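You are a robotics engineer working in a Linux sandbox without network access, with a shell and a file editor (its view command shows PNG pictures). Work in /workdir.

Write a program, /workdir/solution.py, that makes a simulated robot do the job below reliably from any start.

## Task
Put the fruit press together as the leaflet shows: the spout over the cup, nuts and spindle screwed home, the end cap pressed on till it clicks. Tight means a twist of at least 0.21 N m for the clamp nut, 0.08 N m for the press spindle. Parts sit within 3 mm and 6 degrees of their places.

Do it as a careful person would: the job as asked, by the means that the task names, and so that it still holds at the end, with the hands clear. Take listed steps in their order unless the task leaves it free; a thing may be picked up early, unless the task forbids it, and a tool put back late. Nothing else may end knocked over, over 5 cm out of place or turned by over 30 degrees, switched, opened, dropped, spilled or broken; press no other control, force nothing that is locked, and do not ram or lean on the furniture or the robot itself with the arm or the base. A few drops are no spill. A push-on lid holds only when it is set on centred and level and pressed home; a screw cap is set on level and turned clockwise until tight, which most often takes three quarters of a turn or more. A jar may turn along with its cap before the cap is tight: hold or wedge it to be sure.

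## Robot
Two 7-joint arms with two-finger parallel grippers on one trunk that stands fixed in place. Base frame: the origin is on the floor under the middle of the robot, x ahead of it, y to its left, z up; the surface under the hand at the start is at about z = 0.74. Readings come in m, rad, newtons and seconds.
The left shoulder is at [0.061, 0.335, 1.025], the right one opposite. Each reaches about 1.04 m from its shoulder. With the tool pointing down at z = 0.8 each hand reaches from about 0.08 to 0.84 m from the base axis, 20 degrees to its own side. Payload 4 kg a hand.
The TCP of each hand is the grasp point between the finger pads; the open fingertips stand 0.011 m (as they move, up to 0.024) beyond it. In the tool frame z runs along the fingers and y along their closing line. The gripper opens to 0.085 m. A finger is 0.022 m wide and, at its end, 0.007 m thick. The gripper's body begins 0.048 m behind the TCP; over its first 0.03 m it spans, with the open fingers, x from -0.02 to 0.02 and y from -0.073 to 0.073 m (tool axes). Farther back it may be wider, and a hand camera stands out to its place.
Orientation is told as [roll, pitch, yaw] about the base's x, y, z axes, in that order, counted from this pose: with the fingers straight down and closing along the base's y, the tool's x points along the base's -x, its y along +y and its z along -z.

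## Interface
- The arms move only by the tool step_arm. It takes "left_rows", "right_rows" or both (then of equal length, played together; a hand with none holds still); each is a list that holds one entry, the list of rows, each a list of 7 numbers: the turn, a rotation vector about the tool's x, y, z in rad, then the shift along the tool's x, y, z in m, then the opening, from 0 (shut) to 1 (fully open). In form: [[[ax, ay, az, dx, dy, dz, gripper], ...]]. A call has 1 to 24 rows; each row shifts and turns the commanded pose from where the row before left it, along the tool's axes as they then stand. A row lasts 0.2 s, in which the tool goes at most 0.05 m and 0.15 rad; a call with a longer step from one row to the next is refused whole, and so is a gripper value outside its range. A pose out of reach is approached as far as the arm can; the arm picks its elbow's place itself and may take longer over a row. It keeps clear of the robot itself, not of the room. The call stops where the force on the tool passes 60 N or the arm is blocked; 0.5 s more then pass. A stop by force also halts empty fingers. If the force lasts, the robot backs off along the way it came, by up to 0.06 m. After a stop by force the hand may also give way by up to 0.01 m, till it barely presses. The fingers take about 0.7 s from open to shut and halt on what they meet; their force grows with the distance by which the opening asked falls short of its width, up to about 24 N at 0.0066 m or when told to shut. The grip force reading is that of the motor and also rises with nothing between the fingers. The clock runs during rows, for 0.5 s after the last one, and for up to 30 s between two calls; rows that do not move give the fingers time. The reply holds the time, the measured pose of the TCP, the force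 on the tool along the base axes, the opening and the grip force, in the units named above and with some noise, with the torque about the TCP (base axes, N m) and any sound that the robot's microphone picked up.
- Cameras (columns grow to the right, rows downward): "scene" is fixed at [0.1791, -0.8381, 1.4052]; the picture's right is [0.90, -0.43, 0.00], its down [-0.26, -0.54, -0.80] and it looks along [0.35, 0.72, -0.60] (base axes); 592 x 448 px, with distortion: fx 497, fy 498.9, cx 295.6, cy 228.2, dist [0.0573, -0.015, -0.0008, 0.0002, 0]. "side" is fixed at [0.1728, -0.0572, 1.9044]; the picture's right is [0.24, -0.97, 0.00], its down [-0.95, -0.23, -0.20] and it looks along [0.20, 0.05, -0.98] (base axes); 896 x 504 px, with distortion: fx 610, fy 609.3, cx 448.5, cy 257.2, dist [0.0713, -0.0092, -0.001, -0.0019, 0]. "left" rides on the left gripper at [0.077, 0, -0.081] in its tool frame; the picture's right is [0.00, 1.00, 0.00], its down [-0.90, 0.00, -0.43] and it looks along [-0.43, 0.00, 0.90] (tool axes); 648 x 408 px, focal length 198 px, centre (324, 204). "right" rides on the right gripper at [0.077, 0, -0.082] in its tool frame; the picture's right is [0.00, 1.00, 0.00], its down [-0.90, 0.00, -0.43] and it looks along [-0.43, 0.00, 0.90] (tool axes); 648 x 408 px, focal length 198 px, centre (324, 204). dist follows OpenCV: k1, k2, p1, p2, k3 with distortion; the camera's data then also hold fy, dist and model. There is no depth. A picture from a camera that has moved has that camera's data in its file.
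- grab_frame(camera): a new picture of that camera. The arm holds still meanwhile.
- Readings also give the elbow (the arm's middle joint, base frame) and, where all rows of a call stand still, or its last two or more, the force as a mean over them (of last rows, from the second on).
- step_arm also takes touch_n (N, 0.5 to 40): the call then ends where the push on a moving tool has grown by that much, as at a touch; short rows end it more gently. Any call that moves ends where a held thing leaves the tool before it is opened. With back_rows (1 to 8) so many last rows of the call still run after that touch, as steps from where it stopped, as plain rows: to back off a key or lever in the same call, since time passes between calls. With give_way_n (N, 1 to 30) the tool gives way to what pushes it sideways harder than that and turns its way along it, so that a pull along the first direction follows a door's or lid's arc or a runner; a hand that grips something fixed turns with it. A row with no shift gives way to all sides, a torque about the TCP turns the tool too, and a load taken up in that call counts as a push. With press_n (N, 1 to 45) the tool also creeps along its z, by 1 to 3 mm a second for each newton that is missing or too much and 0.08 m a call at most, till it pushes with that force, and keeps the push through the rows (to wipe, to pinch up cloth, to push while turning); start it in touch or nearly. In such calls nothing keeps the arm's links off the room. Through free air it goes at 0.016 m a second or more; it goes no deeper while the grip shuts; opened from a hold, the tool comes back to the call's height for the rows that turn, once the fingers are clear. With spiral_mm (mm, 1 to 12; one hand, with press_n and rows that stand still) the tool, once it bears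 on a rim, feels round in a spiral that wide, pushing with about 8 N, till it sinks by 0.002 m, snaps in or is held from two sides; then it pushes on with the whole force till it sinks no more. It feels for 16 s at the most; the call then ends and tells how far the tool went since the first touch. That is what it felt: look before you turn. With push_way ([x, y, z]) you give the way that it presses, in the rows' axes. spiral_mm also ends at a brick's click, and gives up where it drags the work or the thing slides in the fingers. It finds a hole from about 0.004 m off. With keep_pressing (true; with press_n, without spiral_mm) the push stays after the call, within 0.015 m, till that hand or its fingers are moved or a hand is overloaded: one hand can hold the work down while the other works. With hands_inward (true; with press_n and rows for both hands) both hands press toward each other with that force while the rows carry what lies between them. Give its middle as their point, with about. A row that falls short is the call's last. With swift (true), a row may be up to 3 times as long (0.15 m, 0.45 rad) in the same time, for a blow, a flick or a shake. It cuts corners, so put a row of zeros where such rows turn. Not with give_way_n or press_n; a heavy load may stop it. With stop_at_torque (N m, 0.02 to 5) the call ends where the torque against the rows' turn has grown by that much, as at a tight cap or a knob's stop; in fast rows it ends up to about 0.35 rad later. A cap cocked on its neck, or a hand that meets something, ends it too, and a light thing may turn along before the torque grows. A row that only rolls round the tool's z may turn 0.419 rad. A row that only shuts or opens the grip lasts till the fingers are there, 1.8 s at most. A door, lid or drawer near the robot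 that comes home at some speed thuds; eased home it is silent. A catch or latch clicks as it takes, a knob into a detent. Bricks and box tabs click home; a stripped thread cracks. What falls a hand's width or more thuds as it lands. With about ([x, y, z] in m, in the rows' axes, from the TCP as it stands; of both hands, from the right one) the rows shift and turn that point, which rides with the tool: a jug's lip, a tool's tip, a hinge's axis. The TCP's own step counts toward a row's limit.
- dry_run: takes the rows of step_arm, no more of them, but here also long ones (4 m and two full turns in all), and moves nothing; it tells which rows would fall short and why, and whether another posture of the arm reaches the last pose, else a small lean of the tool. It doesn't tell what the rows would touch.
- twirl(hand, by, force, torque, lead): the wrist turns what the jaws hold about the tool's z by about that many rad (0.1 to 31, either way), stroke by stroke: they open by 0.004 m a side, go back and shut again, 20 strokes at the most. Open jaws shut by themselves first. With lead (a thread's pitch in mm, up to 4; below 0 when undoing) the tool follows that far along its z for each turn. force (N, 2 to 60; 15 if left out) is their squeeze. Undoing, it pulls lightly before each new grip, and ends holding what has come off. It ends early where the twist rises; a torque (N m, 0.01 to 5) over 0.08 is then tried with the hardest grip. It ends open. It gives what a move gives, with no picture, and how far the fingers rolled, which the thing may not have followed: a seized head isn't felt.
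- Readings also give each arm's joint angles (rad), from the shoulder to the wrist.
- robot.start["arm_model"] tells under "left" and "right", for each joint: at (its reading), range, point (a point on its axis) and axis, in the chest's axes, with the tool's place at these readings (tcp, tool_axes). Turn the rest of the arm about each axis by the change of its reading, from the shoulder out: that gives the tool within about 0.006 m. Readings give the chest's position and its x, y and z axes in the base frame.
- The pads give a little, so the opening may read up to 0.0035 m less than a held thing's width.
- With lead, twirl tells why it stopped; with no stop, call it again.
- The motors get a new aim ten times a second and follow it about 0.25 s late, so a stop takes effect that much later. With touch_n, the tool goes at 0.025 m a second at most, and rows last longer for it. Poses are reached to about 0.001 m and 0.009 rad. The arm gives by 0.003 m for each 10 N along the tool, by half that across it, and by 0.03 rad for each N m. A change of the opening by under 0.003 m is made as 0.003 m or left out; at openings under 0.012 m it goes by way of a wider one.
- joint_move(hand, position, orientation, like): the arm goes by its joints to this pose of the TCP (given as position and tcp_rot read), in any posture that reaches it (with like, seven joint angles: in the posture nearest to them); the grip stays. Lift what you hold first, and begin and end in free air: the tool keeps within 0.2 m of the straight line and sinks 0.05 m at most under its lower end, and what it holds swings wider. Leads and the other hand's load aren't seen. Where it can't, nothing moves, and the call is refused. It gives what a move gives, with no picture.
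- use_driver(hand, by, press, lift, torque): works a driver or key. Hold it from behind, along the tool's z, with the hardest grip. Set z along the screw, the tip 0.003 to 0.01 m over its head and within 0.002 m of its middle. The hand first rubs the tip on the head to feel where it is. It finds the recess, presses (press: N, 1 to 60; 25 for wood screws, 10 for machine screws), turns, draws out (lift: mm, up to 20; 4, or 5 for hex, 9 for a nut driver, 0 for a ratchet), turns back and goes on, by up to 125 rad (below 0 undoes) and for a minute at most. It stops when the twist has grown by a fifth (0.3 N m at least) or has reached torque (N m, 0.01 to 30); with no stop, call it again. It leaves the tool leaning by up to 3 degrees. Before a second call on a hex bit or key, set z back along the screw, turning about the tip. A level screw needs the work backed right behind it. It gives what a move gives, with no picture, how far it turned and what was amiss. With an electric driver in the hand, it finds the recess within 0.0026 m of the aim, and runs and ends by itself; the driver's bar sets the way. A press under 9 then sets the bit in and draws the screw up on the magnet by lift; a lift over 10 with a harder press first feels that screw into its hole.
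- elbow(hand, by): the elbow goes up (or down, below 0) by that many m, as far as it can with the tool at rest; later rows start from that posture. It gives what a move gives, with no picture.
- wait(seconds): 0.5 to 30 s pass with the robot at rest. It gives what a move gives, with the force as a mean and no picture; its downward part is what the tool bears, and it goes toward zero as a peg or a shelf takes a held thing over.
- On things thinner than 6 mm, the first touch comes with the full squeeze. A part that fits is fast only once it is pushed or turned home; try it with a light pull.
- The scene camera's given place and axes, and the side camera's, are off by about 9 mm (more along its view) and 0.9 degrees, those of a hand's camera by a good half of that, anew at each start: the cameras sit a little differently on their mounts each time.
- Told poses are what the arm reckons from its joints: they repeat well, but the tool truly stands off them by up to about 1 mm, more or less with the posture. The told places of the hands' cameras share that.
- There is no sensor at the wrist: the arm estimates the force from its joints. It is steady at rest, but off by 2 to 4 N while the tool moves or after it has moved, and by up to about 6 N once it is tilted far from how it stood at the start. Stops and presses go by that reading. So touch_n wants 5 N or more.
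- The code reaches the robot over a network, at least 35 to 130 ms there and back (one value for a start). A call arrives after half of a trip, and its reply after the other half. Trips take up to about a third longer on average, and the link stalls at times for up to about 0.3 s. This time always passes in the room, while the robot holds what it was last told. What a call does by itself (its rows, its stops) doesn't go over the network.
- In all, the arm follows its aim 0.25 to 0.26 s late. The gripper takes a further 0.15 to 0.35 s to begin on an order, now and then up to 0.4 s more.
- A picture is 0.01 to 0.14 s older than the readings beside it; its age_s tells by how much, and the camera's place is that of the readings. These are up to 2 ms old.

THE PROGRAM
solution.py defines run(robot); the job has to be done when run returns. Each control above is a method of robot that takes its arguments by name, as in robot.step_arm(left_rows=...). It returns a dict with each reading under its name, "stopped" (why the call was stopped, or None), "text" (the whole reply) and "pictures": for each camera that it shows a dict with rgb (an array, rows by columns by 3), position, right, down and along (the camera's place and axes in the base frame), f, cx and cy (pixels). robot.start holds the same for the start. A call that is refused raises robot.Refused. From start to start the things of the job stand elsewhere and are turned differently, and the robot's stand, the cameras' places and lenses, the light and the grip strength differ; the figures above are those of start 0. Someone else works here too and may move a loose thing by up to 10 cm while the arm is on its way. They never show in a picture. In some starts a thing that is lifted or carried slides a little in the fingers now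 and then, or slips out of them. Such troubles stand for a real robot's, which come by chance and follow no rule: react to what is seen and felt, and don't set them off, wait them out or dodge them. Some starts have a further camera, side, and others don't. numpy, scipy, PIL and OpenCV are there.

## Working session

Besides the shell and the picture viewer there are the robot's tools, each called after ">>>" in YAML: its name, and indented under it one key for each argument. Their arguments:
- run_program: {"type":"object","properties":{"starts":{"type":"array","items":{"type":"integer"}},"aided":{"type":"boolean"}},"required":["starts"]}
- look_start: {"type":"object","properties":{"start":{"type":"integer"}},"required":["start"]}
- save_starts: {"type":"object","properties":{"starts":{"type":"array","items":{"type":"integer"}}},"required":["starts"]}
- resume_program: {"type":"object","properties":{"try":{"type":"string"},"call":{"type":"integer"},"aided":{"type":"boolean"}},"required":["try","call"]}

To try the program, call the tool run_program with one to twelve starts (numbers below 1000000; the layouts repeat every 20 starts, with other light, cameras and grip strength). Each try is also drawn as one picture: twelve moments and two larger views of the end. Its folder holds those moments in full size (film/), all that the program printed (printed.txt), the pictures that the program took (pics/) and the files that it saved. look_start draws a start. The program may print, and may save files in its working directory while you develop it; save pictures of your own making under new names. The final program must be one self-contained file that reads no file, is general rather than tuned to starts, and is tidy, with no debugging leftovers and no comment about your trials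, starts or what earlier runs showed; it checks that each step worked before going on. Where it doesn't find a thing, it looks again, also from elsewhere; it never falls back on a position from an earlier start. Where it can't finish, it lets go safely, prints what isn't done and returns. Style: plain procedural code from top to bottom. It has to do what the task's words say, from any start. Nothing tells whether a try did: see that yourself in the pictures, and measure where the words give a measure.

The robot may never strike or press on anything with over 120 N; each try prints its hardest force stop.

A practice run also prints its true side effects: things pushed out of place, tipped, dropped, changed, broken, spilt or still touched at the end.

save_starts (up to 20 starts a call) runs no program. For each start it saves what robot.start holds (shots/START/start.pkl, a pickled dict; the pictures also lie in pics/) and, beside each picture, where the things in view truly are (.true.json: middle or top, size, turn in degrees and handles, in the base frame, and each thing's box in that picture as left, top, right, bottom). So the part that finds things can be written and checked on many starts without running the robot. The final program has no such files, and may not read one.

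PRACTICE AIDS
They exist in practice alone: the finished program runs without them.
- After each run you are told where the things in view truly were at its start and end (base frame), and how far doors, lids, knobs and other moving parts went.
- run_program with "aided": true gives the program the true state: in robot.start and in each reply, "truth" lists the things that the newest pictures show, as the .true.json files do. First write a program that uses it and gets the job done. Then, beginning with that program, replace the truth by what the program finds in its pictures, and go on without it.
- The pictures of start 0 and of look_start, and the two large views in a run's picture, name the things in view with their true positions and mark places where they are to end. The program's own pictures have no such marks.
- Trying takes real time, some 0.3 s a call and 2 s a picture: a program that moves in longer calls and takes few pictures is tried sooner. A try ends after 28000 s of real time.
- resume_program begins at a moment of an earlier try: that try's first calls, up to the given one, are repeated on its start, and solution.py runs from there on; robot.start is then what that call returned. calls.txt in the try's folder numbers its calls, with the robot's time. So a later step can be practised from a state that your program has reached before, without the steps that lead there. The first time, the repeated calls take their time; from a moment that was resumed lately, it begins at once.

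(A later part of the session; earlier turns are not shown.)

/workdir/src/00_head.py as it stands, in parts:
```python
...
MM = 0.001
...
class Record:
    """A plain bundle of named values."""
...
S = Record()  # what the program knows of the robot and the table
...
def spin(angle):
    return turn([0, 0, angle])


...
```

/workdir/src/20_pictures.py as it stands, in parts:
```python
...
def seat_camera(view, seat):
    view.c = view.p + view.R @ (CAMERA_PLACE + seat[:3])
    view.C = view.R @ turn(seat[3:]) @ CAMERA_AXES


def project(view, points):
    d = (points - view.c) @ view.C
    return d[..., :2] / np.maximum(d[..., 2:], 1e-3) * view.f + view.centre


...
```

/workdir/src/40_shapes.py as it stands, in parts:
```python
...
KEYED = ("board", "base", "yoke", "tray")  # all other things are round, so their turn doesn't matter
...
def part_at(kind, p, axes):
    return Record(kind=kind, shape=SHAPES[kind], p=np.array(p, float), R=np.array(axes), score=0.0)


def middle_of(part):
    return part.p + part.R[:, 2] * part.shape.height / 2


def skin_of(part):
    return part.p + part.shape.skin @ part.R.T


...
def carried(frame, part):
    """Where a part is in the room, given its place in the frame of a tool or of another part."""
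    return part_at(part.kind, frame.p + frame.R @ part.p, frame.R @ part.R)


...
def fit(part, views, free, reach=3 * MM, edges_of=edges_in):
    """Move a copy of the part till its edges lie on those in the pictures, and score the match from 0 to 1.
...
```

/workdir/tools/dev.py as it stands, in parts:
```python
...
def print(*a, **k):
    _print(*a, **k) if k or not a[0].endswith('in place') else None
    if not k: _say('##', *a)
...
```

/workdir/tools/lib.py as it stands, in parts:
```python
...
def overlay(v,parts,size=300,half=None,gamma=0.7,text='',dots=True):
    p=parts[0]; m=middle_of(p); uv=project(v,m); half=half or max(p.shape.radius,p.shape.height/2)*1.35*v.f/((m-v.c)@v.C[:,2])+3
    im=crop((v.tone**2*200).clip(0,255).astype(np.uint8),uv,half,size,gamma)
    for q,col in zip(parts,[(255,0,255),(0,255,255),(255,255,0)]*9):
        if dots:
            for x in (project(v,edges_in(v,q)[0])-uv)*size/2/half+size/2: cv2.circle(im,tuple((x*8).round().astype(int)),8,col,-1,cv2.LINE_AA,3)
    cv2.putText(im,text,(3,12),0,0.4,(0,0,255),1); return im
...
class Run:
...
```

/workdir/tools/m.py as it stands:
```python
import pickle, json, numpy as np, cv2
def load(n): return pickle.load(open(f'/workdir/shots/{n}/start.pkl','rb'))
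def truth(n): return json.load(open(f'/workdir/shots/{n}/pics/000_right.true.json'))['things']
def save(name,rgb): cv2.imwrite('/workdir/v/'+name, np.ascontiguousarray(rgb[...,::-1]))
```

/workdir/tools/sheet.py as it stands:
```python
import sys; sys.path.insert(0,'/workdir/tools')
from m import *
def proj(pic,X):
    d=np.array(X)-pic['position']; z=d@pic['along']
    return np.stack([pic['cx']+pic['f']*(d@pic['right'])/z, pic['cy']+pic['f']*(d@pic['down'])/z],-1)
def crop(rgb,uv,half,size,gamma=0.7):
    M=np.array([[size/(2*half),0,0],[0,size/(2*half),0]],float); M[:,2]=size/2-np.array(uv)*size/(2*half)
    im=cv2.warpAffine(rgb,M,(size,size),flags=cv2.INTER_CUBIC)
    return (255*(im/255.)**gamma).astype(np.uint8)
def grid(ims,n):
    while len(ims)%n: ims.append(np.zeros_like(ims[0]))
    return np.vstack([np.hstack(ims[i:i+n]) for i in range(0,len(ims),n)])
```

```bash
cd /workdir; grep -v -E "track |plan " runs/018_start1/log.txt | cut -c1-330 | sed -n '18,200p'; echo; grep -A22 "attempt strainer" runs/018_start8/log.txt | cut -c1-200 | head -30
```

```text
[150|27]   press base@[484.7   4.6 740.3] tilt 0 s0.60 err[0.6 1.7 0.8] T0 dyaw0.0
[151|28]   held True cup@[481.9 -88.7 772.9] tilt 0 s0.00 err[-0.1  1.3 -0.1] T1 off [-0.2 -0.5 -0.2] w50.4
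[151|28]   press base@[484.4   4.7 740.5] tilt 0 s0.59 err[0.3 1.7 1. ] T0 dyaw0.0
[156|28]   feel left 3.6 xy [-0.1  0.2] F [-0.5, 0.7, 0.4] stop
[164|30]   press base@[484.7   4.5 740.2] tilt 0 s0.62 err[0.6 1.5 0.7] T0 dyaw0.0
[164|30]   seat True cup@[481.8 -88.5 756.1] tilt 1 s0.00 err[0.8 0.8 1.1] T0 miss [0.4 0.  1. ]
[164|30] ## cup: in place
[164|30] == attempt tray t=164.50 real 171
[192|33]   feel left 0.0 xy [-0.4  0.8] F [-0.1, -0.6, 1.7] 
[197|35]   held True tray@[582.8 312.4 764.6] tilt 0 s0.00 err[0.2 0.2 0.6] T1 dyaw0.5 off [0.1 0.2 0.4] w2.0
[202|36]   held True tray@[485.7   5.5 809.8] tilt 0 s0.00 err[ 0.1  0.6 -0.2] T0 dyaw0.1 off [ 0.5 -0.2  0.5] w2.0
[202|36]   press base@[484.5   1.5 737.9] tilt 0 s0.64 err[ 0.5 -1.5 -1.6] T0 dyaw0.5
[203|37]   held True tray@[485.    1.2 807.3] tilt 0 s0.00 err[0.5 0.2 0.3] T1 dyaw0.5 off [ 0.5 -0.2  0.5] w2.0
[203|37]   press base@[484.5   0.2 737.6] tilt 0 s0.62 err[ 0.5 -2.8 -1.9] T0 dyaw1.0
[210|37]   feel left 10.6 xy [-0.2  0.6] F [-0.4, -1.9, 0.3] stop
[221|37]    step_arm {'press_n': 8, 'spiral_mm': 4} [485.4  58.8 826.8] F [-0.5, -2.0, 0.4] Tz 0.06 w 0.002 ['the left tool went since the first touch: [0.0001, 0.0034, -0.0045]', 'stopped in row 3 (left hand): it sank and bears again, or is held from two sides; the commanded pose is now the measured one']
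[225|37]   feel left 5.9 xy [ 0.2 -0.2] F [-0.1, -1.6, -1.4] stop
[233|39]   press base@[484.7   2.8 738.4] tilt 0 s0.56 err[ 0.7 -0.2 -1.1] T0 dyaw-0.4
[233|39]   seat True tray@[484.3   3.6 787.4] tilt 1 s0.00 err[ 0.4 -0.4 -0.6] T0 dyaw0.2 miss [-0.4  0.8  1. ]
[233|39] ## tray: in place
[233|39] == attempt basket t=233.00 real 252
[244|42]   feel left -1.2 xy [0.5 0. ] F [-0.6, -0.4, 2.9] 
[249|44]   held True basket@[557.4 152.3 764.2] tilt 0 s0.00 err[ 0.4 -0.7 -0.3] T0 off [ 0.3  0.9 -0.3] w4.4
[253|45]   held True basket@[485.2   3.5 828.8] tilt 0 s0.00 err[ 0.2 -0.4 -0.7] T0 off [ 0.4  0.4 -0.2] w4.4
[253|45]   press base@[484.    2.6 738.7] tilt 0 s0.56 err[-0.1 -0.4 -0.8] T0 dyaw-0.4
[258|45]   feel left 4.7 xy [0.8 0.8] F [0.2, -1.0, 1.3] stop
[266|47]   press base@[484.4   3.  739.2] tilt 0 s0.58 err[ 0.3  0.  -0.3] T0 dyaw-0.6
[266|47]   seat True basket@[484.6   3.4 800.3] tilt 1 s0.00 err[-0.3 -0.9  0.8] T0 miss [0.3 0.4 1.1]
[266|47] ## basket: in place
[266|47] == attempt strainer t=265.90 real 287
[294|50]   feel left -1.1 xy [ 0.2 -0.5] F [1.0, -0.9, -0.3] 
[299|52]   held True strainer@[327.2 136.1 764.5] tilt 0 s0.00 err[ 0.2  0.1 -0.5] T0 off [-0.2  0.3 -0.1] w13.6
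[303|53]   held True strainer@[483.7   3.6 869.1] tilt 0 s0.00 err[-0.4  0.6  0.1] T0 off [-0.2 -0.9 -0.1] w13.6
[303|53]   press base@[485.    4.1 740.2] tilt 0 s0.60 err[0.9 1.1 0.7] T0 dyaw0.0
[312|53]   feel left 4.0 xy [ 0.3 -0.1] F [-2.2, -1.1, 0.7] stop
[320|55]   press base@[484.8   4.4 739.7] tilt 0 s0.65 err[0.8 1.5 0.2] T0 dyaw0.0
[320|55]   seat True strainer@[486.1   3.5 799.5] tilt 1 s0.00 err[ 0.   0.6 -0.5] T0 miss [ 1.  -1.4 -0.2]
[320|55] ## strainer: in place
[320|55] == attempt plunger t=320.40 real 344
[345|58]   feel left -0.1 xy [0.4 0.6] F [-0.2, -2.6, 2.5] 
[351|60]   held True plunger@[350.9 290.6 765.1] tilt 0 s0.00 err[-0.1 -1.5  0.1] T0 off [ 0.1  0.8 -0.2] w26.0
[356|61]   held True plunger@[485.4   4.7 870.6] tilt 0 s0.00 err[ 0.3 -1.3  0.6] T0 off [ 0.3  1.1 -0.3] w26.0
[356|61]   press base@[484.1   2.8 737.9] tilt 0 s0.52 err[ 0.  -0.1 -1.6] T0 dyaw-0.3
[358|62]   held True plunger@[484.1   3.3 868. ] tilt 0 s0.00 err[ 0.  -1.8 -0. ] T0 off [ 0.4  0.9 -0.3] w26.0
[358|62]   press base@[484.1   2.9 737.8] tilt 0 s0.52 err[ 0.  -0.1 -1.7] T0 dyaw-0.4
[369|62]   feel left 6.6 xy [ 0.6 -0.4] F [-0.8, -1.7, 2.2] stop
[377|64]   press base@[484.3   2.9 739.1] tilt 0 s0.58 err[ 0.3 -0.1 -0.4] T0 dyaw-0.4
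[377|64]   seat True plunger@[483.5   5.3 804.9] tilt 1 s0.00 err[-0.1 -0.2  0.9] T0 miss [-1.1  2.   1.8]
[377|64] ## plunger: in place
[377|64] == attempt sleeve t=377.10 real 400
[406|67]   feel left -0.2 xy [0.1 0.1] F [0.6, 0.5, -0.7] 
[411|69]   held True sleeve@[ 479.5 -241.1  765.7] tilt 0 s0.00 err[ 1.3 -0.   0.7] T0 off [ 0.5 -0.4  0.1] w20.4
[416|70]   held True sleeve@[402.1   6.8 949.2] tilt 0 s0.00 err[-0.1  0.6  0.2] T0 off [ 0.2 -0.3  0.1] w20.4
[416|70]   press base@[484.7   3.8 739.1] tilt 0 s0.55 err[ 0.7  0.9 -0.4] T0 dyaw0.1
[430|70]   feel left 5.0 xy [0.3 0.2] F [0.6, 0.2, -1.0] stop
[439|72]   press base@[484.8   4.1 739.8] tilt 0 s0.60 err[0.8 1.1 0.3] T0 dyaw0.1
[439|72]   seat True sleeve@[403.    6.8 835.2] tilt 0 s0.00 err[0.  0.9 0.2] T0 miss [0.1 0.  0.4]
[439|72] ## sleeve: in place
[439|72] == attempt sleeve t=438.60 real 471
[457|75]   feel left -0.1 xy [-0.7  0.2] F [0.8, 0.5, -1.2] 
[462|77]   held True sleeve@[ 501.4 -301.   765. ] tilt 0 s0.00 err[0.3 1.  0. ] T1 off [-0.  -0.   0.1] w21.6
[468|78]   held True sleeve@[567.3   1.4 950.2] tilt 0 s0.00 err[0.2 0.4 0.2] T0 off [-0.  -0.2  0.2] w21.6
[468|78]   press base@[483.7   3.6 739.2] tilt 0 s0.53 err[-0.4  0.6 -0.3] T0 dyaw-0.2
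[485|78]   feel left 5.1 xy [-0.3 -0.4] F [0.5, 1.0, 0.5] stop
[493|80]   press base@[484.6   3.5 739.7] tilt 0 s0.61 err[0.5 0.5 0.2] T0 dyaw0.0
[493|80]   seat True sleeve@[567.3   1.4 835.8] tilt 0 s0.00 err[0.4 0.4 0.8] T0 miss [0.8 0.7 1.1]
[493|80] ## sleeve: in place
[493|80] == attempt yoke t=492.70 real 543
[508|83]   feel left 0.2 xy [ 0.4 -0.3] F [2.0, 0.3, 0.8] 
[513|85]   held True yoke@[ 581.3 -393.2  764.7] tilt 0 s0.00 err[ 0.3 -1.2  0.7] T0 dyaw-0.6 off [-0.2 -0.5  0.5] w34.0
[519|86]   held True yoke@[485.8   3.9 948.9] tilt 0 s0.00 err[ 1.8 -0.1 -0.1] T0 dyaw-0.1 off [-0.1 -0.3  0.6] w34.0
[519|86]   press base@[485.2   3.1 739. ] tilt 0 s0.53 err[ 1.2  0.1 -0.5] T0 dyaw-0.2
[527|86]   feel left 4.9 xy [0.3 0.8] F [-0.6, 0.4, -1.5] stop
[535|88]   press base@[485.2   3.2 738.9] tilt 0 s0.62 err[ 1.1  0.2 -0.6] T0 dyaw-0.1
[535|88]   seat True yoke@[485.6   3.7 894.9] tilt 0 s0.00 err[ 0.6  0.7 -0.1] T0 dyaw-0.3 miss [0.4 0.5 1. ]
[535|88] ## yoke: in place
[535|88] == attempt washer t=534.70 real 592
[549|91]   feel left -1.0 xy [-0.3 -0.1] F [-0.2, -0.1, 0.9] 
[554|93]   held True washer@[ 455.5 -299.5  764.9] tilt 0 s0.00 err[ 0.5  0.4 -0.1] T0 off [-0.1 -0.3 -0.4] w22.0
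[558|94]   held True washer@[402.9   5.7 948.9] tilt 0 s0.00 err[-0.1  0.7 -0.1] T0 off [-0.2 -0.4 -0.4] w22.0
[558|94]   press base@[485.    3.9 739.4] tilt 0 s0.59 err[ 0.9  0.9 -0.1] T0 dyaw0.0
[565|94]   feel left 4.3 xy [0.1 0.3] F [-1.0, -1.9, 0.7] stop
[573|96]   press base@[484.9   3.8 740.2] tilt 0 s0.64 err[0.9 0.8 0.7] T0 dyaw-0.0
[573|96]   seat True washer@[403.6   7.6 911.9] tilt 1 s0.00 err[0.6 0.6 0.9] T0 miss [0.6 0.9 0.7]
[573|96] ## washer: in place
[573|96] == attempt washer t=573.00 real 640
[594|101]   feel left -0.4 xy [-0.7 -0.2] F [0.0, -0.1, 0.1] 
[599|103]   held True washer@[ 317.6 -432.1  773.2] tilt 34 s0.00 err[ 0.4 -0.2 -1.5] T34 off [-0.7 -0.1  0.1] w22.0
[601|104]   held True washer@[ 389.8 -404.4  773.3] tilt 54 s0.00 err[-0.4  0.7 -5.4] T45 off [-1.  -0.4  4.4] w22.0
[604|104]   feel left -1.2 xy [-0.1  0.1] F [-0.8, -0.4, 0.0] 
[608|104] == attempt washer t=608.40 real 677
[620|107]   feel left 0.7 xy [-0.   0.8] F [0.2, 0.6, 1.1] 
[626|109]   held True washer@[ 391.5 -405.   765. ] tilt 0 s0.00 err[ 1.5  0.  -0. ] T0 off [ 0.6 -0.3  0.5] w24.0
[631|110]   held True washer@[566.6   1.6 950.1] tilt 0 s0.00 err[0.6 0.6 0.1] T0 off [ 0.5 -0.3  0.5] w24.0
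[631|110]   press base@[483.9   3.8 738.5] tilt 0 s0.56 err[-0.1  0.9 -1. ] T0 dyaw-0.1
[639|110]   feel left 5.9 xy [0.2 0.1] F [1.8, -0.1, -1.2] stop
[648|112]   press base@[484.5   3.7 740. ] tilt 0 s0.65 err[0.5 0.7 0.5] T0 dyaw0.1
[648|112]   seat True washer@[566.    1.2 911.9] tilt 1 s0.00 err[1.  1.2 0.9] T0 miss [-0.5  0.2  0.9]
[648|112] ## washer: in place
[648|112] == attempt nut t=647.50 real 735
[662|115]   feel left 0.0 xy [0.7 0. ] F [0.8, 0.1, -0.1] 
[668|117]   held True nut@[ 576.7 -213.   765.1] tilt 0 s0.00 err[1.7 1.  0.6] T0 off [-0.2 -0.1  0.3] w31.6
[672|118]   held True nut@[403.    7.5 949.6] tilt 0 s0.00 err[-0.1  1.5  0.1] T0 off [-0.3 -0.4  0.3] w31.6
[672|118]   press base@[484.7   4.2 739.9] tilt 0 s0.58 err[0.6 1.2 0.4] T0 dyaw0.0
[681|118]   feel left 12.3 xy [0.1 0.1] F [-0.5, 0.5, 0.2] stop
[750|118]    twirl {'by': 16} [402.4   6.4 954.3] F [0.8, 0.9, -1.3] Tz 0.06 w 0.0472 ['fingers rolled: 16.005', 'strokes: 6']
[813|118]    twirl {'by': 16} [402.3   6.4 952.5] F [-0.1, -1.0, -0.7] Tz -0.05 w 0.0468 ['fingers rolled: 12.741', 'strokes: 5']
[870|118]    twirl {'by': 16} [402.3   6.4 951.2] F [-0.3, -1.8, -1.7] Tz -0.01 w 0.0468 ['fingers rolled: 8.866', 'strokes: 5', 'stopped: the twist at the wrist rose to the torque asked for']
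[878|120]   press base@[484.8   3.3 738.9] tilt 0 s0.60 err[ 0.8  0.3 -0.6] T0 dyaw-0.1
[878|120]   seat True nut@[402.3   5.1 919. ] tilt 1 s0.00 err[ 0.2 -0.8  0.5] T0 miss [-0.6 -1.2  1.1]
[878|120] ## nut: in place
[878|120] == attempt nut t=877.80 real 1268
[898|123]   feel left -0.1 xy [-0.2 -0.5] F [0.3, 0.5, -0.7] 
[903|125]   held True nut@[ 281.3 -358.4  762.1] tilt 0 s0.00 err[1.3 0.6 0.6] T0 off [ 0.  -0.4  0.1] w31.6
[906|126]   held True nut@[ 390.1 -404.8  770.2] tilt 0 s0.00 err[ 1.1  0.2 -0.3] T0 off [ 0.2 -0.4  0.1] w31.6
[912|126]   feel left 5.3 xy [ 0.5 -0.5] F [0.2, -0.2, -0.2] stop
[915|126] == attempt nut t=915.40 real 1306
[926|129]   feel left -1.2 xy [-0.7  0.3] F [0.2, 0.1, 0.0] 
[932|131]   held True nut@[ 391.1 -405.3  764.9] tilt 0 s0.00 err[ 1.  -0.3  0.4] T0 off [ 0.1 -0.3 -0.2] w31.6
[939|132]   held True nut@[567.3   0.7 948.7] tilt 0 s0.00 err[0.4 0.7 0.2] T0 off [-0.1 -0.3 -0.2] w31.6
[939|132]   press base@[483.8   3.7 738.3] tilt 0 s0.58 err[-0.2  0.7 -1.2] T0 dyaw-0.2
[948|132]   feel left 13.1 xy [0.4 0.2] F [0.8, 1.2, -0.1] stop
[1013|132]    twirl {'by': 16} [565.9   0.6 952.7] F [0.5, 1.0, -1.8] Tz -0.13 w 0.0472 ['fingers rolled: 15.533', 'strokes: 6']
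[1073|132]    twirl {'by': 16} [565.6   0.2 950.5] F [0.6, -0.3, -1.0] Tz -0.07 w 0.0468 ['fingers rolled: 12.566', 'strokes: 5']
[1139|132]    twirl {'by': 16} [566.1   0.6 949.7] F [1.3, -0.5, -1.1] Tz 0.02 w 0.0468 ['fingers rolled: 9.652', 'strokes: 6', 'stopped: the twist at the wrist rose to the torque asked for']
[1146|134]   press base@[484.4   3.5 739.9] tilt 0 s0.66 err[0.4 0.5 0.4] T0 dyaw0.2
[1146|134]   seat True nut@[567.3   1.5 919.9] tilt 2 s0.00 err[1.1 1.3 1.4] T0 miss [0.9 0.6 1. ]
[1146|134] ## nut: in place
[1146|134] == attempt spindle t=1146.50 real 1867
[1162|137]   feel left -0.7 xy [-0.1 -0.2] F [-0.5, -0.8, -0.1] 
[1167|139]   held True spindle@[ 500.4 -351.4  797.9] tilt 0 s0.00 err[0.3 0.6 0.4] T0 off [-0.8 -0.3  0. ] w28.0
[1172|140]   held True spindle@[482.4   2.5 922. ] tilt 1 s0.00 err[-1.3 -0.3 -2.5] T0 off [-2.5 -0.7  2.7] w27.6
[1172|140]   press base@[484.7   3.4 738.7] tilt 0 s0.62 err[ 0.6  0.5 -0.8] T0 dyaw-0.1
[1174|141]   held True spindle@[484.6   2.9 924.3] tilt 0 s0.00 err[-1.5 -0.1 -2.2] T0 off [-2.6 -0.8  2.7] w27.6
[1174|141]   press base@[484.6   3.3 738.5] tilt 0 s0.60 err[ 0.6  0.3 -1. ] T0 dyaw-0.1
[1181|141]   feel left 19.1 xy [-1.3 -0.2] F [0.3, 0.6, 0.4] stop
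[1244|141]    twirl {'by': 16} [484.7   3.6 943.1] F [-0.9, -0.4, 0.9] Tz -0.05 w 0.0416 ['fingers rolled: 16.005', 'strokes: 6']
[1298|141]    twirl {'by': 16} [484.4   3.  938.5] F [0.5, -0.6, -0.3] Tz -0.03 w 0.042 ['fingers rolled: 8.762', 'strokes: 5', 'stopped: the twist at the wrist rose to the torque asked for']
[1305|143]   press base@[484.7   3.2 738.8] tilt 0 s0.59 err[ 0.7  0.2 -0.7] T0 dyaw-0.1
[1305|143]   seat True spindle@[485.6   3.4 875. ] tilt 1 s0.00 err[ 0.1 -0.  -0.5] T0 miss [0.8 0.2 0.2]
[1305|143] ## spindle: in place
[1305|143] == attempt wheel t=1305.40 real 2205
[1322|146]   feel left -1.0 xy [-0.3 -0.2] F [0.3, 0.5, -0.3] 
[1327|148]   held True wheel@[ 462.3 -557.3  754.9] tilt 0 s0.00 err[ 1.3 -0.3 -0.1] T0 off [ 0.1 -0.2 -0.4] w56.4
[1335|149]   held True wheel@[485.1   3.8 962.5] tilt 0 s0.00 err[1.  1.8 0.5] T0 off [ 0.5 -0.4 -0.4] w56.4
[1335|149]   press base@[484.6   3.4 738.8] tilt 0 s0.57 err[ 0.5  0.4 -0.7] T0 dyaw-0.1
[1342|149]   feel left 15.6 xy [0.5 0.7] F [0.3, -0.1, 0.0] stop
[1343|149]    step_arm {'press_n': 6} [485.2   3.6 958.5] F [-1.2, 1.6, 5.8] Tz -0.18 w 0.0564 []
[1344|149]    step_arm {'press_n': 6} [485.4   3.8 958.4] F [0.3, -0.1, 5.2] Tz -0.18 w 0.0564 []
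[1345|149]    step_arm {'press_n': 6} [485.4   3.7 958.2] F [0.7, 1.5, 6.2] Tz -0.15 w 0.0564 []
[1347|149]    step_arm {'press_n': 6} [485.3   3.8 953. ] F [2.1, 1.0, 1.1] Tz 0.14 w 0.0564 []
[1351|149]   feel left 5.2 xy [ 0.1 -0.2] F [1.3, 0.5, 1.0] stop
[1359|151]   press base@[485.    3.9 740.2] tilt 0 s0.58 err[1.  0.9 0.7] T0 dyaw-0.1
[1359|151]   seat True wheel@[484.5   4.4 926.5] tilt 2 s0.00 err[-0.2  1.5 -0.5] T0 miss [-0.5  0.6 -0.7]
[1359|151] ## wheel: in place
[1359|151] == attempt cap t=1358.90 real 2297
[1375|154]   feel left -0.7 xy [ 0.4 -0.2] F [-0.1, 0.0, 0.0] 
[1380|156]   held True cap@[ 402.7 -329.3  765.2] tilt 0 s0.00 err[0.6 0.7 0.2] T0 off [-0.7 -0.2 -0.2] w17.6
[1386|157]   held True cap@[485.2   3.4 964. ] tilt 0 s0.00 err[-0.7  0.4  0. ] T0 off [-0.9 -0.5 -0.1] w17.6
[1386|157]   press base@[484.5   3.4 739.1] tilt 0 s0.59 err[ 0.5  0.5 -0.4] T0 dyaw-0.0
[1395|157]   feel left 6.4 xy [0.1 0.8] F [0.2, -0.2, -0.3] stop
[1396|157]    step_arm {'press_n': 30} [486.    4.7 965. ] F [-3.4, -4.2, 22.2] Tz -0.07 w 0.0176 ['heard: snap']
[1405|159]   press base@[484.8   3.7 740. ] tilt 0 s0.59 err[0.7 0.7 0.5] T0 dyaw-0.1
[1405|159]   seat True cap@[485.2   4.2 940.3] tilt 0 s0.00 err[0.2 1.2 1.3] T0 miss [0.4 0.5 1.3]
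[1405|159] ## cap: in place
[1416|159] end

[239|48] == attempt strainer t=238.70 real 254
[239|48] plan strainer@[355.6 342.7 750. ] tilt 0 s0.71 err[-0.4 -0.3  0. ] T0 left seat c1.3 lean0/0 yaw180/153 st0,0,0,0 o21
[245|50]   track strainer@[356.3 342.7 750. ] tilt 0 s0.71 err[ 0.3 -0.3  0. ] T0 last 0.70
[245|50] plan strainer@[356.3 342.7 750. ] tilt 0 s0.71 err[ 0.3 -0.3  0. ] T0 left seat c1.2 lean0/0 yaw180/153 st0,0,0,0 o21
[248|51]   track strainer@[356.3 342.8 750. ] tilt 0 s0.71 err[ 0.3 -0.2  0. ] T0 last 0.65
[251|51]   feel left -0.1 xy [ 0.6 -0.5] F [0.7, 1.0, 0.5] 
[252|52]   track strainer@[356.  342.9 750. ] tilt 0 s0.71 err[ 0.  -0.1  0. ] T0 last 0.60
[256|53]   held True strainer@[355.7 342.7 765.5] tilt 0 s0.00 err[-0.4 -0.3  0.5] T0 off [-1.4 -0.1 -0. ] w13.9
[261|54]   held True strainer@[490.7  89.  864.6] tilt 15 s0.00 err[ 4.1 -3.1 -5.7] T0 off [1.5 0.4 5.5] w13.9
[261|54]   press base@[487.5  91.5 739.4] tilt 0 s0.72 err[-0.4 -1.1 -0.1] T0 dyaw-0.4
[264|55]   held True strainer@[489.1  90.3 870.6] tilt 0 s0.00 err[ 7.1 -3.7 -3.4] T15 off [ 3.2 -0.4  5.5] w13.9
[264|55]   press base@[487.6  91.2 739.6] tilt 0 s0.71 err[-0.4 -1.4  0.1] T0 dyaw-0.3
[271|55]   feel left 55.3 xy [-0.4  0.3] F [-1.3, -0.3, 0.4] stop
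[281|55]    step_arm {'press_n': 8, 'spiral_mm': 4} [480.9  93.5 839.1] F [0.7, 0.7, 1.0] Tz -0.02 w 0.0139 ['the left tool went since the first touch: [0.0043, -0.0022, -0.0461]', 'stopped in row 3 (
[285|55]   feel left 9.2 xy [ 0.3 -0.3] F [0.2, 0.9, -0.4] stop
[293|57]   press base@[487.9  91.8 739.3] tilt 0 s0.67 err[-0.1 -0.8 -0.2] T0 dyaw-0.4
[293|57]   seat False strainer@[486.   90.9 800.6] tilt 1 s0.00 err[0.9 0.1 0.6] T0 miss [-2.5 -0.1  1.2]
[293|57] == attempt strainer t=293.10 real 331
[293|57] ## strainer: no way to take the strainer was found
[300|57] == attempt strainer t=300.40 real 340
[312|62]   find strainer []
[415|84]   find yoke ['yoke@[ 560.  -190.1  750. ] tilt 0 s0.83 err[ 0.  -0.1  0. ] T0 dyaw0.1']
[415|84]   find wheel ['wheel@[ 315.2 -259.1  750. ] tilt 0 s0.71 err[ 0.2 -0.1  0. ] T0']
[415|84]   find plunger ['plunger@[380.1 476.6 750. ] tilt 0 s0.68 err[ 0.1 -0.4  0. ] T0']
[415|84]   find strainer []
[415|84]   find stand ['stand@[ 488.  -214.8  750. ] tilt 0 s0.46']
[415|84]   find washer ['washer@[ 462.  -139.1  750. ] tilt 0 s0.67 err[-0.  -0.1  0. ] T0', 'washer@[ 468.7 -398.2  740. ] tilt 0 s0.61 err[ 0.7 -0.2  0. ] T0']
[415|84]   find nut ['nut@[315.8  49.8 740. ] tilt 0 s0.63 err[-0.2 -0.2  0.5] T0', 'nut@[ 388.8 -108.1  750. ] tilt 0 s0.63 err[-0.2 -0.1  0.5] T0']
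[415|84]   find cap ['cap@[ 506. -154.  750.] tilt 0 s0.53 err[0. 0. 0.] T0']
[415|84]   find sleeve ['sleeve@[ 441.1 -215.9  750. ] tilt 0 s0.65 err[0.1 0.1 0. ] T0', 'sleeve@[304.8 -13.  740. ] tilt 0 s0.52 err[-0.2 -0.   0. ] T0']
```

View /workdir/runs/018_start1/film.png

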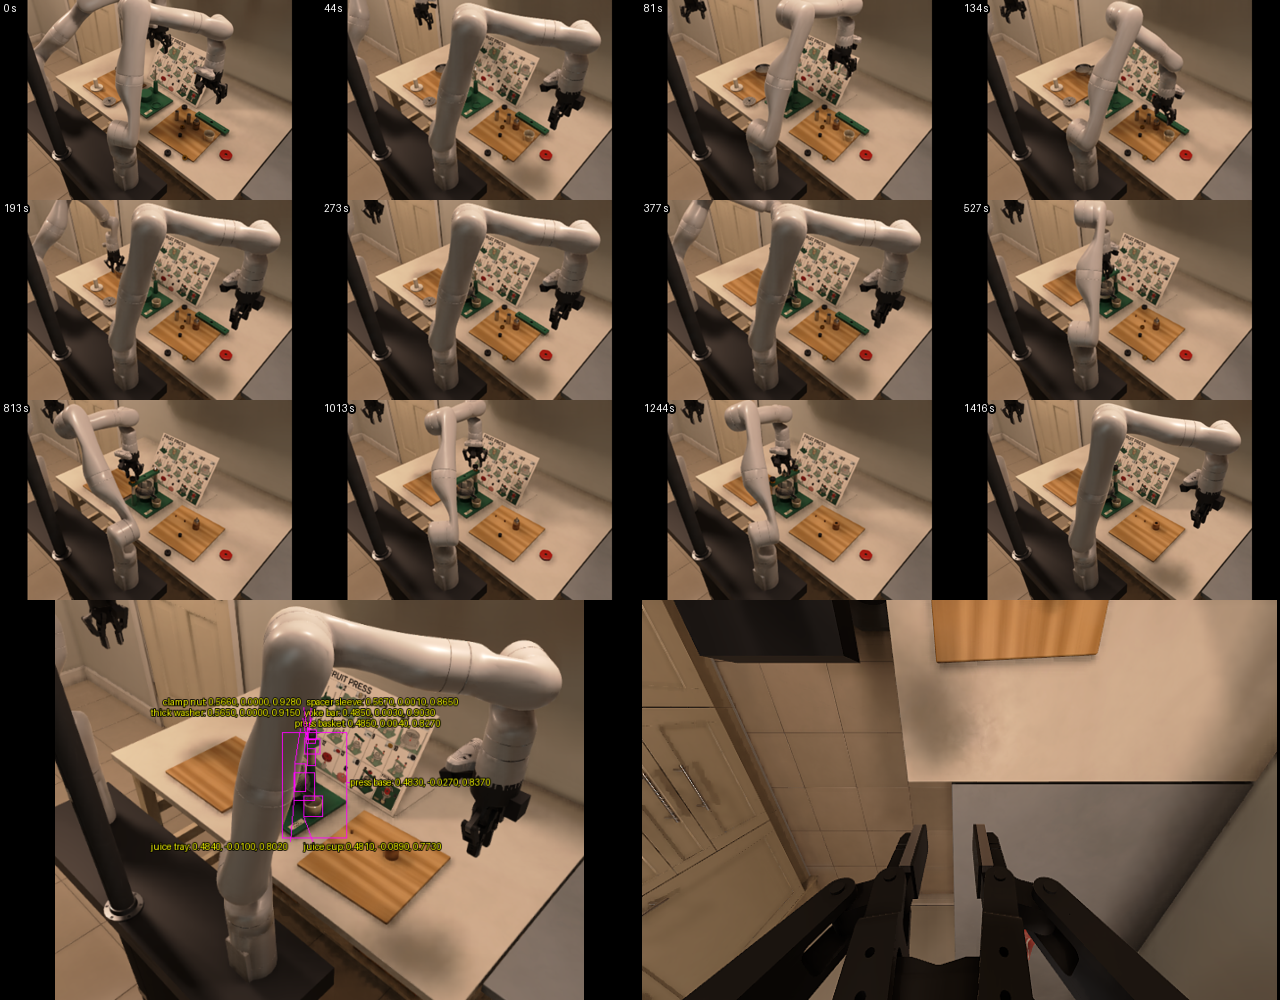

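```bash
cd /workdir && export OMP_NUM_THREADS=1 OPENBLAS_NUM_THREADS=1 && cat > /tmp/h.py <<'E'
exec(open('/workdir/tools/lib.py').read())
np.set_printoptions(precision=1); ims=[]
for name in sys.argv[1:]:
    R=Run(name); first=None
    for i,d in enumerate(R.L):
        if not d['state']['held']: first=None; continue
        v=R[i]; local=Record(**vars(v)); local.p,local.R,local.blockers=np.zeros(3),np.eye(3),[]; seat_camera(local,S.seat[v.hand]); k=S.held.kind; K=0.1*(k in KEYED)
        if first is None: first=fit(S.held,[local],[0.3,0.1,0,0,0,K]); s=f'\n{i} {k} {first.score:.2f}'
        else:
            same=fit(first,[local],[0.02,0.02,0,0,0,0],1.5*MM); down=-v.R[2]
            slid=max((fit(part_at(k,first.p+down*drop,first.R),[local],[0.02,0.02,1,0,0.5,K]) for drop in (0,0.004,0.008)),key=score_of)
            s=f' | same {same.score:.2f} slid {slid.score:.2f} {(middle_of(slid)-middle_of(first))[2]*1e3:.1f} {np.degrees(np.arccos(np.clip(slid.R[:,2]@first.R[:,2],-1,1))):.0f}'
        print(s,end='')
        if name.endswith('8') and k=='strainer' or k in('spindle',) or i in (103,104): ims.append(overlay(local,[first],330,text=f'{i}'))
save('a.png',grid(ims,4))
E
python /tmp/h.py 018_start1 018_start8
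```

```text
26 cup 0.44 | same 0.51 slid 0.52 0.3 1 | same 0.51 slid 0.52 0.4 1
35 tray 0.40 | same 0.38 slid 0.38 -0.0 2 | same 0.39 slid 0.39 0.2 1
44 basket 0.62 | same 0.47 slid 0.51 1.4 0
52 strainer 0.42 | same 0.30 slid 0.33 1.5 5
60 plunger 0.56 | same 0.48 slid 0.48 -0.2 0 | same 0.49 slid 0.49 -0.2 0
69 sleeve 0.49 | same 0.58 slid 0.59 -0.5 1
77 sleeve 0.53 | same 0.46 slid 0.46 0.1 0
85 yoke 0.69 | same 0.60 slid 0.64 0.7 0
93 washer 0.49 | same 0.53 slid 0.52 -0.1 1
103 washer 0.53 | same 0.41 slid 0.60 3.7 9
109 washer 0.50 | same 0.57 slid 0.58 0.1 1
117 nut 0.43 | same 0.40 slid 0.40 -0.0 1
125 nut 0.46 | same 0.49 slid 0.51 -1.3 3
131 nut 0.43 | same 0.41 slid 0.40 -0.3 3
139 spindle 0.27 | same 0.24 slid 0.27 0.6 1 | same 0.24 slid 0.28 0.9 2
148 wheel 0.42 | same 0.43 slid 0.46 0.3 2
156 cap 0.37 | same 0.35 slid 0.40 -0.2 0
26 cup 0.44 | same 0.48 slid 0.49 0.5 0
34 tray 0.47 | same 0.42 slid 0.51 1.2 0 | same 0.40 slid 0.49 1.1 0
45 basket 0.66 | same 0.58 slid 0.58 -0.3 0
53 strainer 0.63 | same 0.38 slid 0.41 1.0 0 | same 0.44 slid 0.46 0.9 0
```

View /workdir/v/a.png

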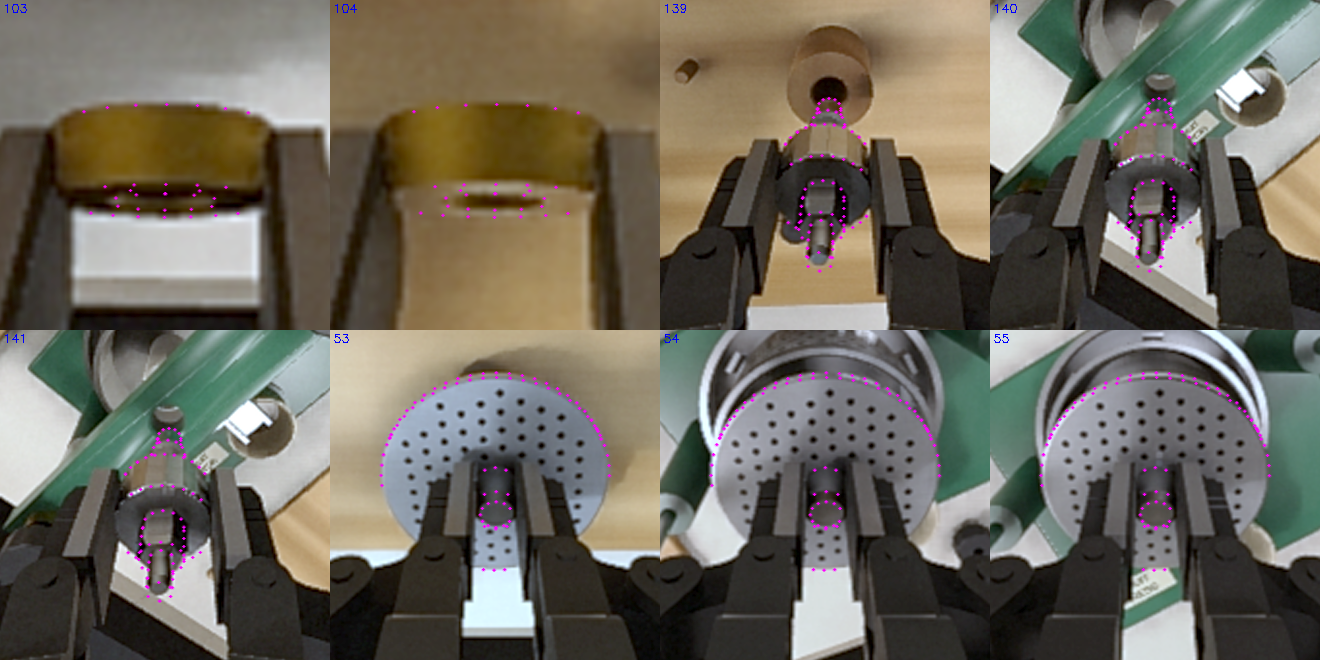

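```bash
cd /workdir && export OMP_NUM_THREADS=1 OPENBLAS_NUM_THREADS=1 && cat > /tmp/h.py <<'E'
exec(open('/workdir/tools/lib.py').read())
np.set_printoptions(precision=1); ims=[]; E=[]
def tb(v):
    t=[t for t in v.truth if t['name']=='press base'][0]; return np.array(t['centre'])+spin(np.radians(t['yaw']))@[0,0.03,0]
for name in sys.argv[1:]:
    R=Run(name); first=None; old={'left':[],'right':[]}; base0=None
    for i,d in enumerate(R.L):
        if d['tag']==['check_seat']: v=R[i]; old[v.hand]=old[v.hand][-1:]+[v]
        if d['tag']==['survey'] and i<22 and i%11 in (2,3,8): v=R[i]; old[v.hand].append(v)
        if not d['state']['held']: first=None; continue
        v=R[i]; k=S.held.kind; base0=base0 or S.base
        if first is None: first=v; continue
        mask=np.zeros_like(v.clear); cv2.fillConvexPoly(mask,cv2.convexHull(project(v,skin_of(carried(v,S.held))).round().astype(np.int32)),1); mask=(mask&v.clear)>0
        a=np.array([np.sum((np.roll(v.edges,s,0)*first.edges)[mask]) for s in range(-5,26)])/np.sum(first.edges[mask]**2)
        s=f'{i} {k} best {a.argmax()-5} {a.max():.2f} next {np.delete(a,[4,5,6]).max():.2f}'
        if d['tag']==['line_up']:
            v.blockers=[carried(v,S.held)]; e=[]
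            for fr,vs in (([1,1,.3,0,0,.2],[v]),([1,1,.3,0,0,0],[v]),([1,1,0,0,0,0],[v]),([1,1,.3,0,0,.2],[v]+old[v.hand]),([1,1,0,0,0,.2],[v]+old[v.hand])):
                b=fit(base0,vs,fr,edges_of=press_edges); e.append((b.p-tb(v))[:2]*1e3); s+=f' {e[-1]}'
            E.append(e)
        print(s)
print(np.sqrt(np.mean(np.sum(np.array(E)**2,2),0)).round(2).tolist())
E
python /tmp/h.py 018_start1 018_start8
```

```text
27 cup best 0 0.32 next 0.29 [0.6 1.7] [0.6 1.6] [0.6 1.8] [0.7 1.3] [0.7 1.5]
28 cup best 0 0.32 next 0.26 [0.3 1.7] [0.4 1.7] [0.2 2. ] [0.5 1.3] [0.5 1.5]
36 tray best 0 0.26 next 0.22 [ 0.4 -1.3] [ 0.4 -0.7] [0.4 0.1] [ 0.3 -1.1] [ 0.1 -0.2]
37 tray best 0 0.27 next 0.22 [ 0.5 -2.7] [ 0.5 -1. ] [ 0.3 -0.2] [ 0.3 -1.2] [ 0.1 -0.4]
45 basket best 0 0.32 next 0.24 [-0.  -0.4] [-0.1 -1. ] [-0.1 -0.9] [ 0.6 -0.1] [0.7 0.2]
53 strainer best 0 0.77 next 0.23 [0.9 1.1] [0.9 1.1] [1. 1.] [0.8 1.4] [0.9 1.3]
61 plunger best 0 0.48 next 0.39 [ 0.  -0.1] [-0.  -0.5] [-0.2 -0.8] [ 0.2 -0.1] [0.1 0. ]
62 plunger best 0 0.47 next 0.38 [ 0.  -0.1] [-0.  -0.5] [-0.3 -0.9] [ 0.2 -0.1] [0.1 0. ]
70 sleeve best 0 0.67 next 0.50 [0.7 0.9] [0.8 0.9] [0.6 1. ] [0.8 1.3] [0.8 1.3]
78 sleeve best 0 0.52 next 0.35 [-0.4  0.6] [-0.3  0.5] [-0.2  0.6] [0.7 1.1] [0.7 1.1]
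86 yoke best 0 0.26 next 0.25 [1.2 0.1] [0.9 0.1] [1.  0.4] [0.6 0.5] [0.6 0.6]
94 washer best 0 0.46 next 0.16 [0.9 0.9] [0.9 0.9] [0.8 1. ] [1.2 0.8] [1.2 0.9]
104 washer best 1 0.47 next 0.29
110 washer best 0 0.59 next 0.32 [-0.1  0.9] [-0.1  0.8] [0.3 0.9] [0.7 0.9] [0.7 0.8]
118 nut best 0 0.40 next 0.25 [0.6 1.2] [0.6 1.2] [0.6 1.2] [0.6 1. ] [0.6 1. ]
126 nut best 0 0.40 next 0.18
132 nut best 0 0.33 next 0.23 [-0.2  0.7] [-0.2  0.6] [0.3 0.8] [0.5 0.3] [0.4 0.2]
140 spindle best 0 0.45 next 0.29 [0.6 0.5] [0.6 0.4] [0.6 0.6] [0.4 0.6] [0.5 0.6]
141 spindle best 0 0.48 next 0.30 [0.6 0.3] [0.6 0.3] [0.6 0.5] [0.4 0.5] [0.5 0.5]
149 wheel best 0 0.25 next 0.15 [0.5 0.4] [0.5 0.4] [0.4 0.6] [0.6 0.3] [0.6 0.1]
157 cap best 0 0.35 next 0.18 [0.5 0.5] [0.5 0.5] [0.4 0.6] [0.8 0.7] [0.8 0.7]
27 cup best 0 0.22 next 0.17 [ 0.6 -0.1] [ 0.5 -0.1] [0.1 0. ] [ 0.3 -0.1] [ 0.  -0.1]
35 tray best 0 0.40 next 0.27 [-0.2 -1. ] [-0.7 -1. ] [-0.5 -1. ] [-0.3 -0.8] [-0.3 -0.8]
36 tray best 0 0.40 next 0.27 [-0.2 -0.8] [-0.5 -0.8] [-0.3 -0.8] [-0.3 -0.7] [-0.3 -0.7]
46 basket best 0 0.62 next 0.39 [-0.4 -0.9] [-0.4 -0.8] [-0.4 -0.8] [-0.4 -0.9] [-0.3 -0.8]
54 strainer best 0 0.71 next 0.31 [-0.4 -1.1] [-0.5 -1. ] [-0.4 -0.9] [-0.3 -0.9] [-0.3 -0.9]
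55 strainer best 0 0.68 next 0.36 [-0.4 -1.4] [-0.4 -1.3] [-0.4 -1.1] [-0.3 -0.9] [-0.3 -0.9]
[1.16, 1.03, 1.05, 1.03, 0.99]
```

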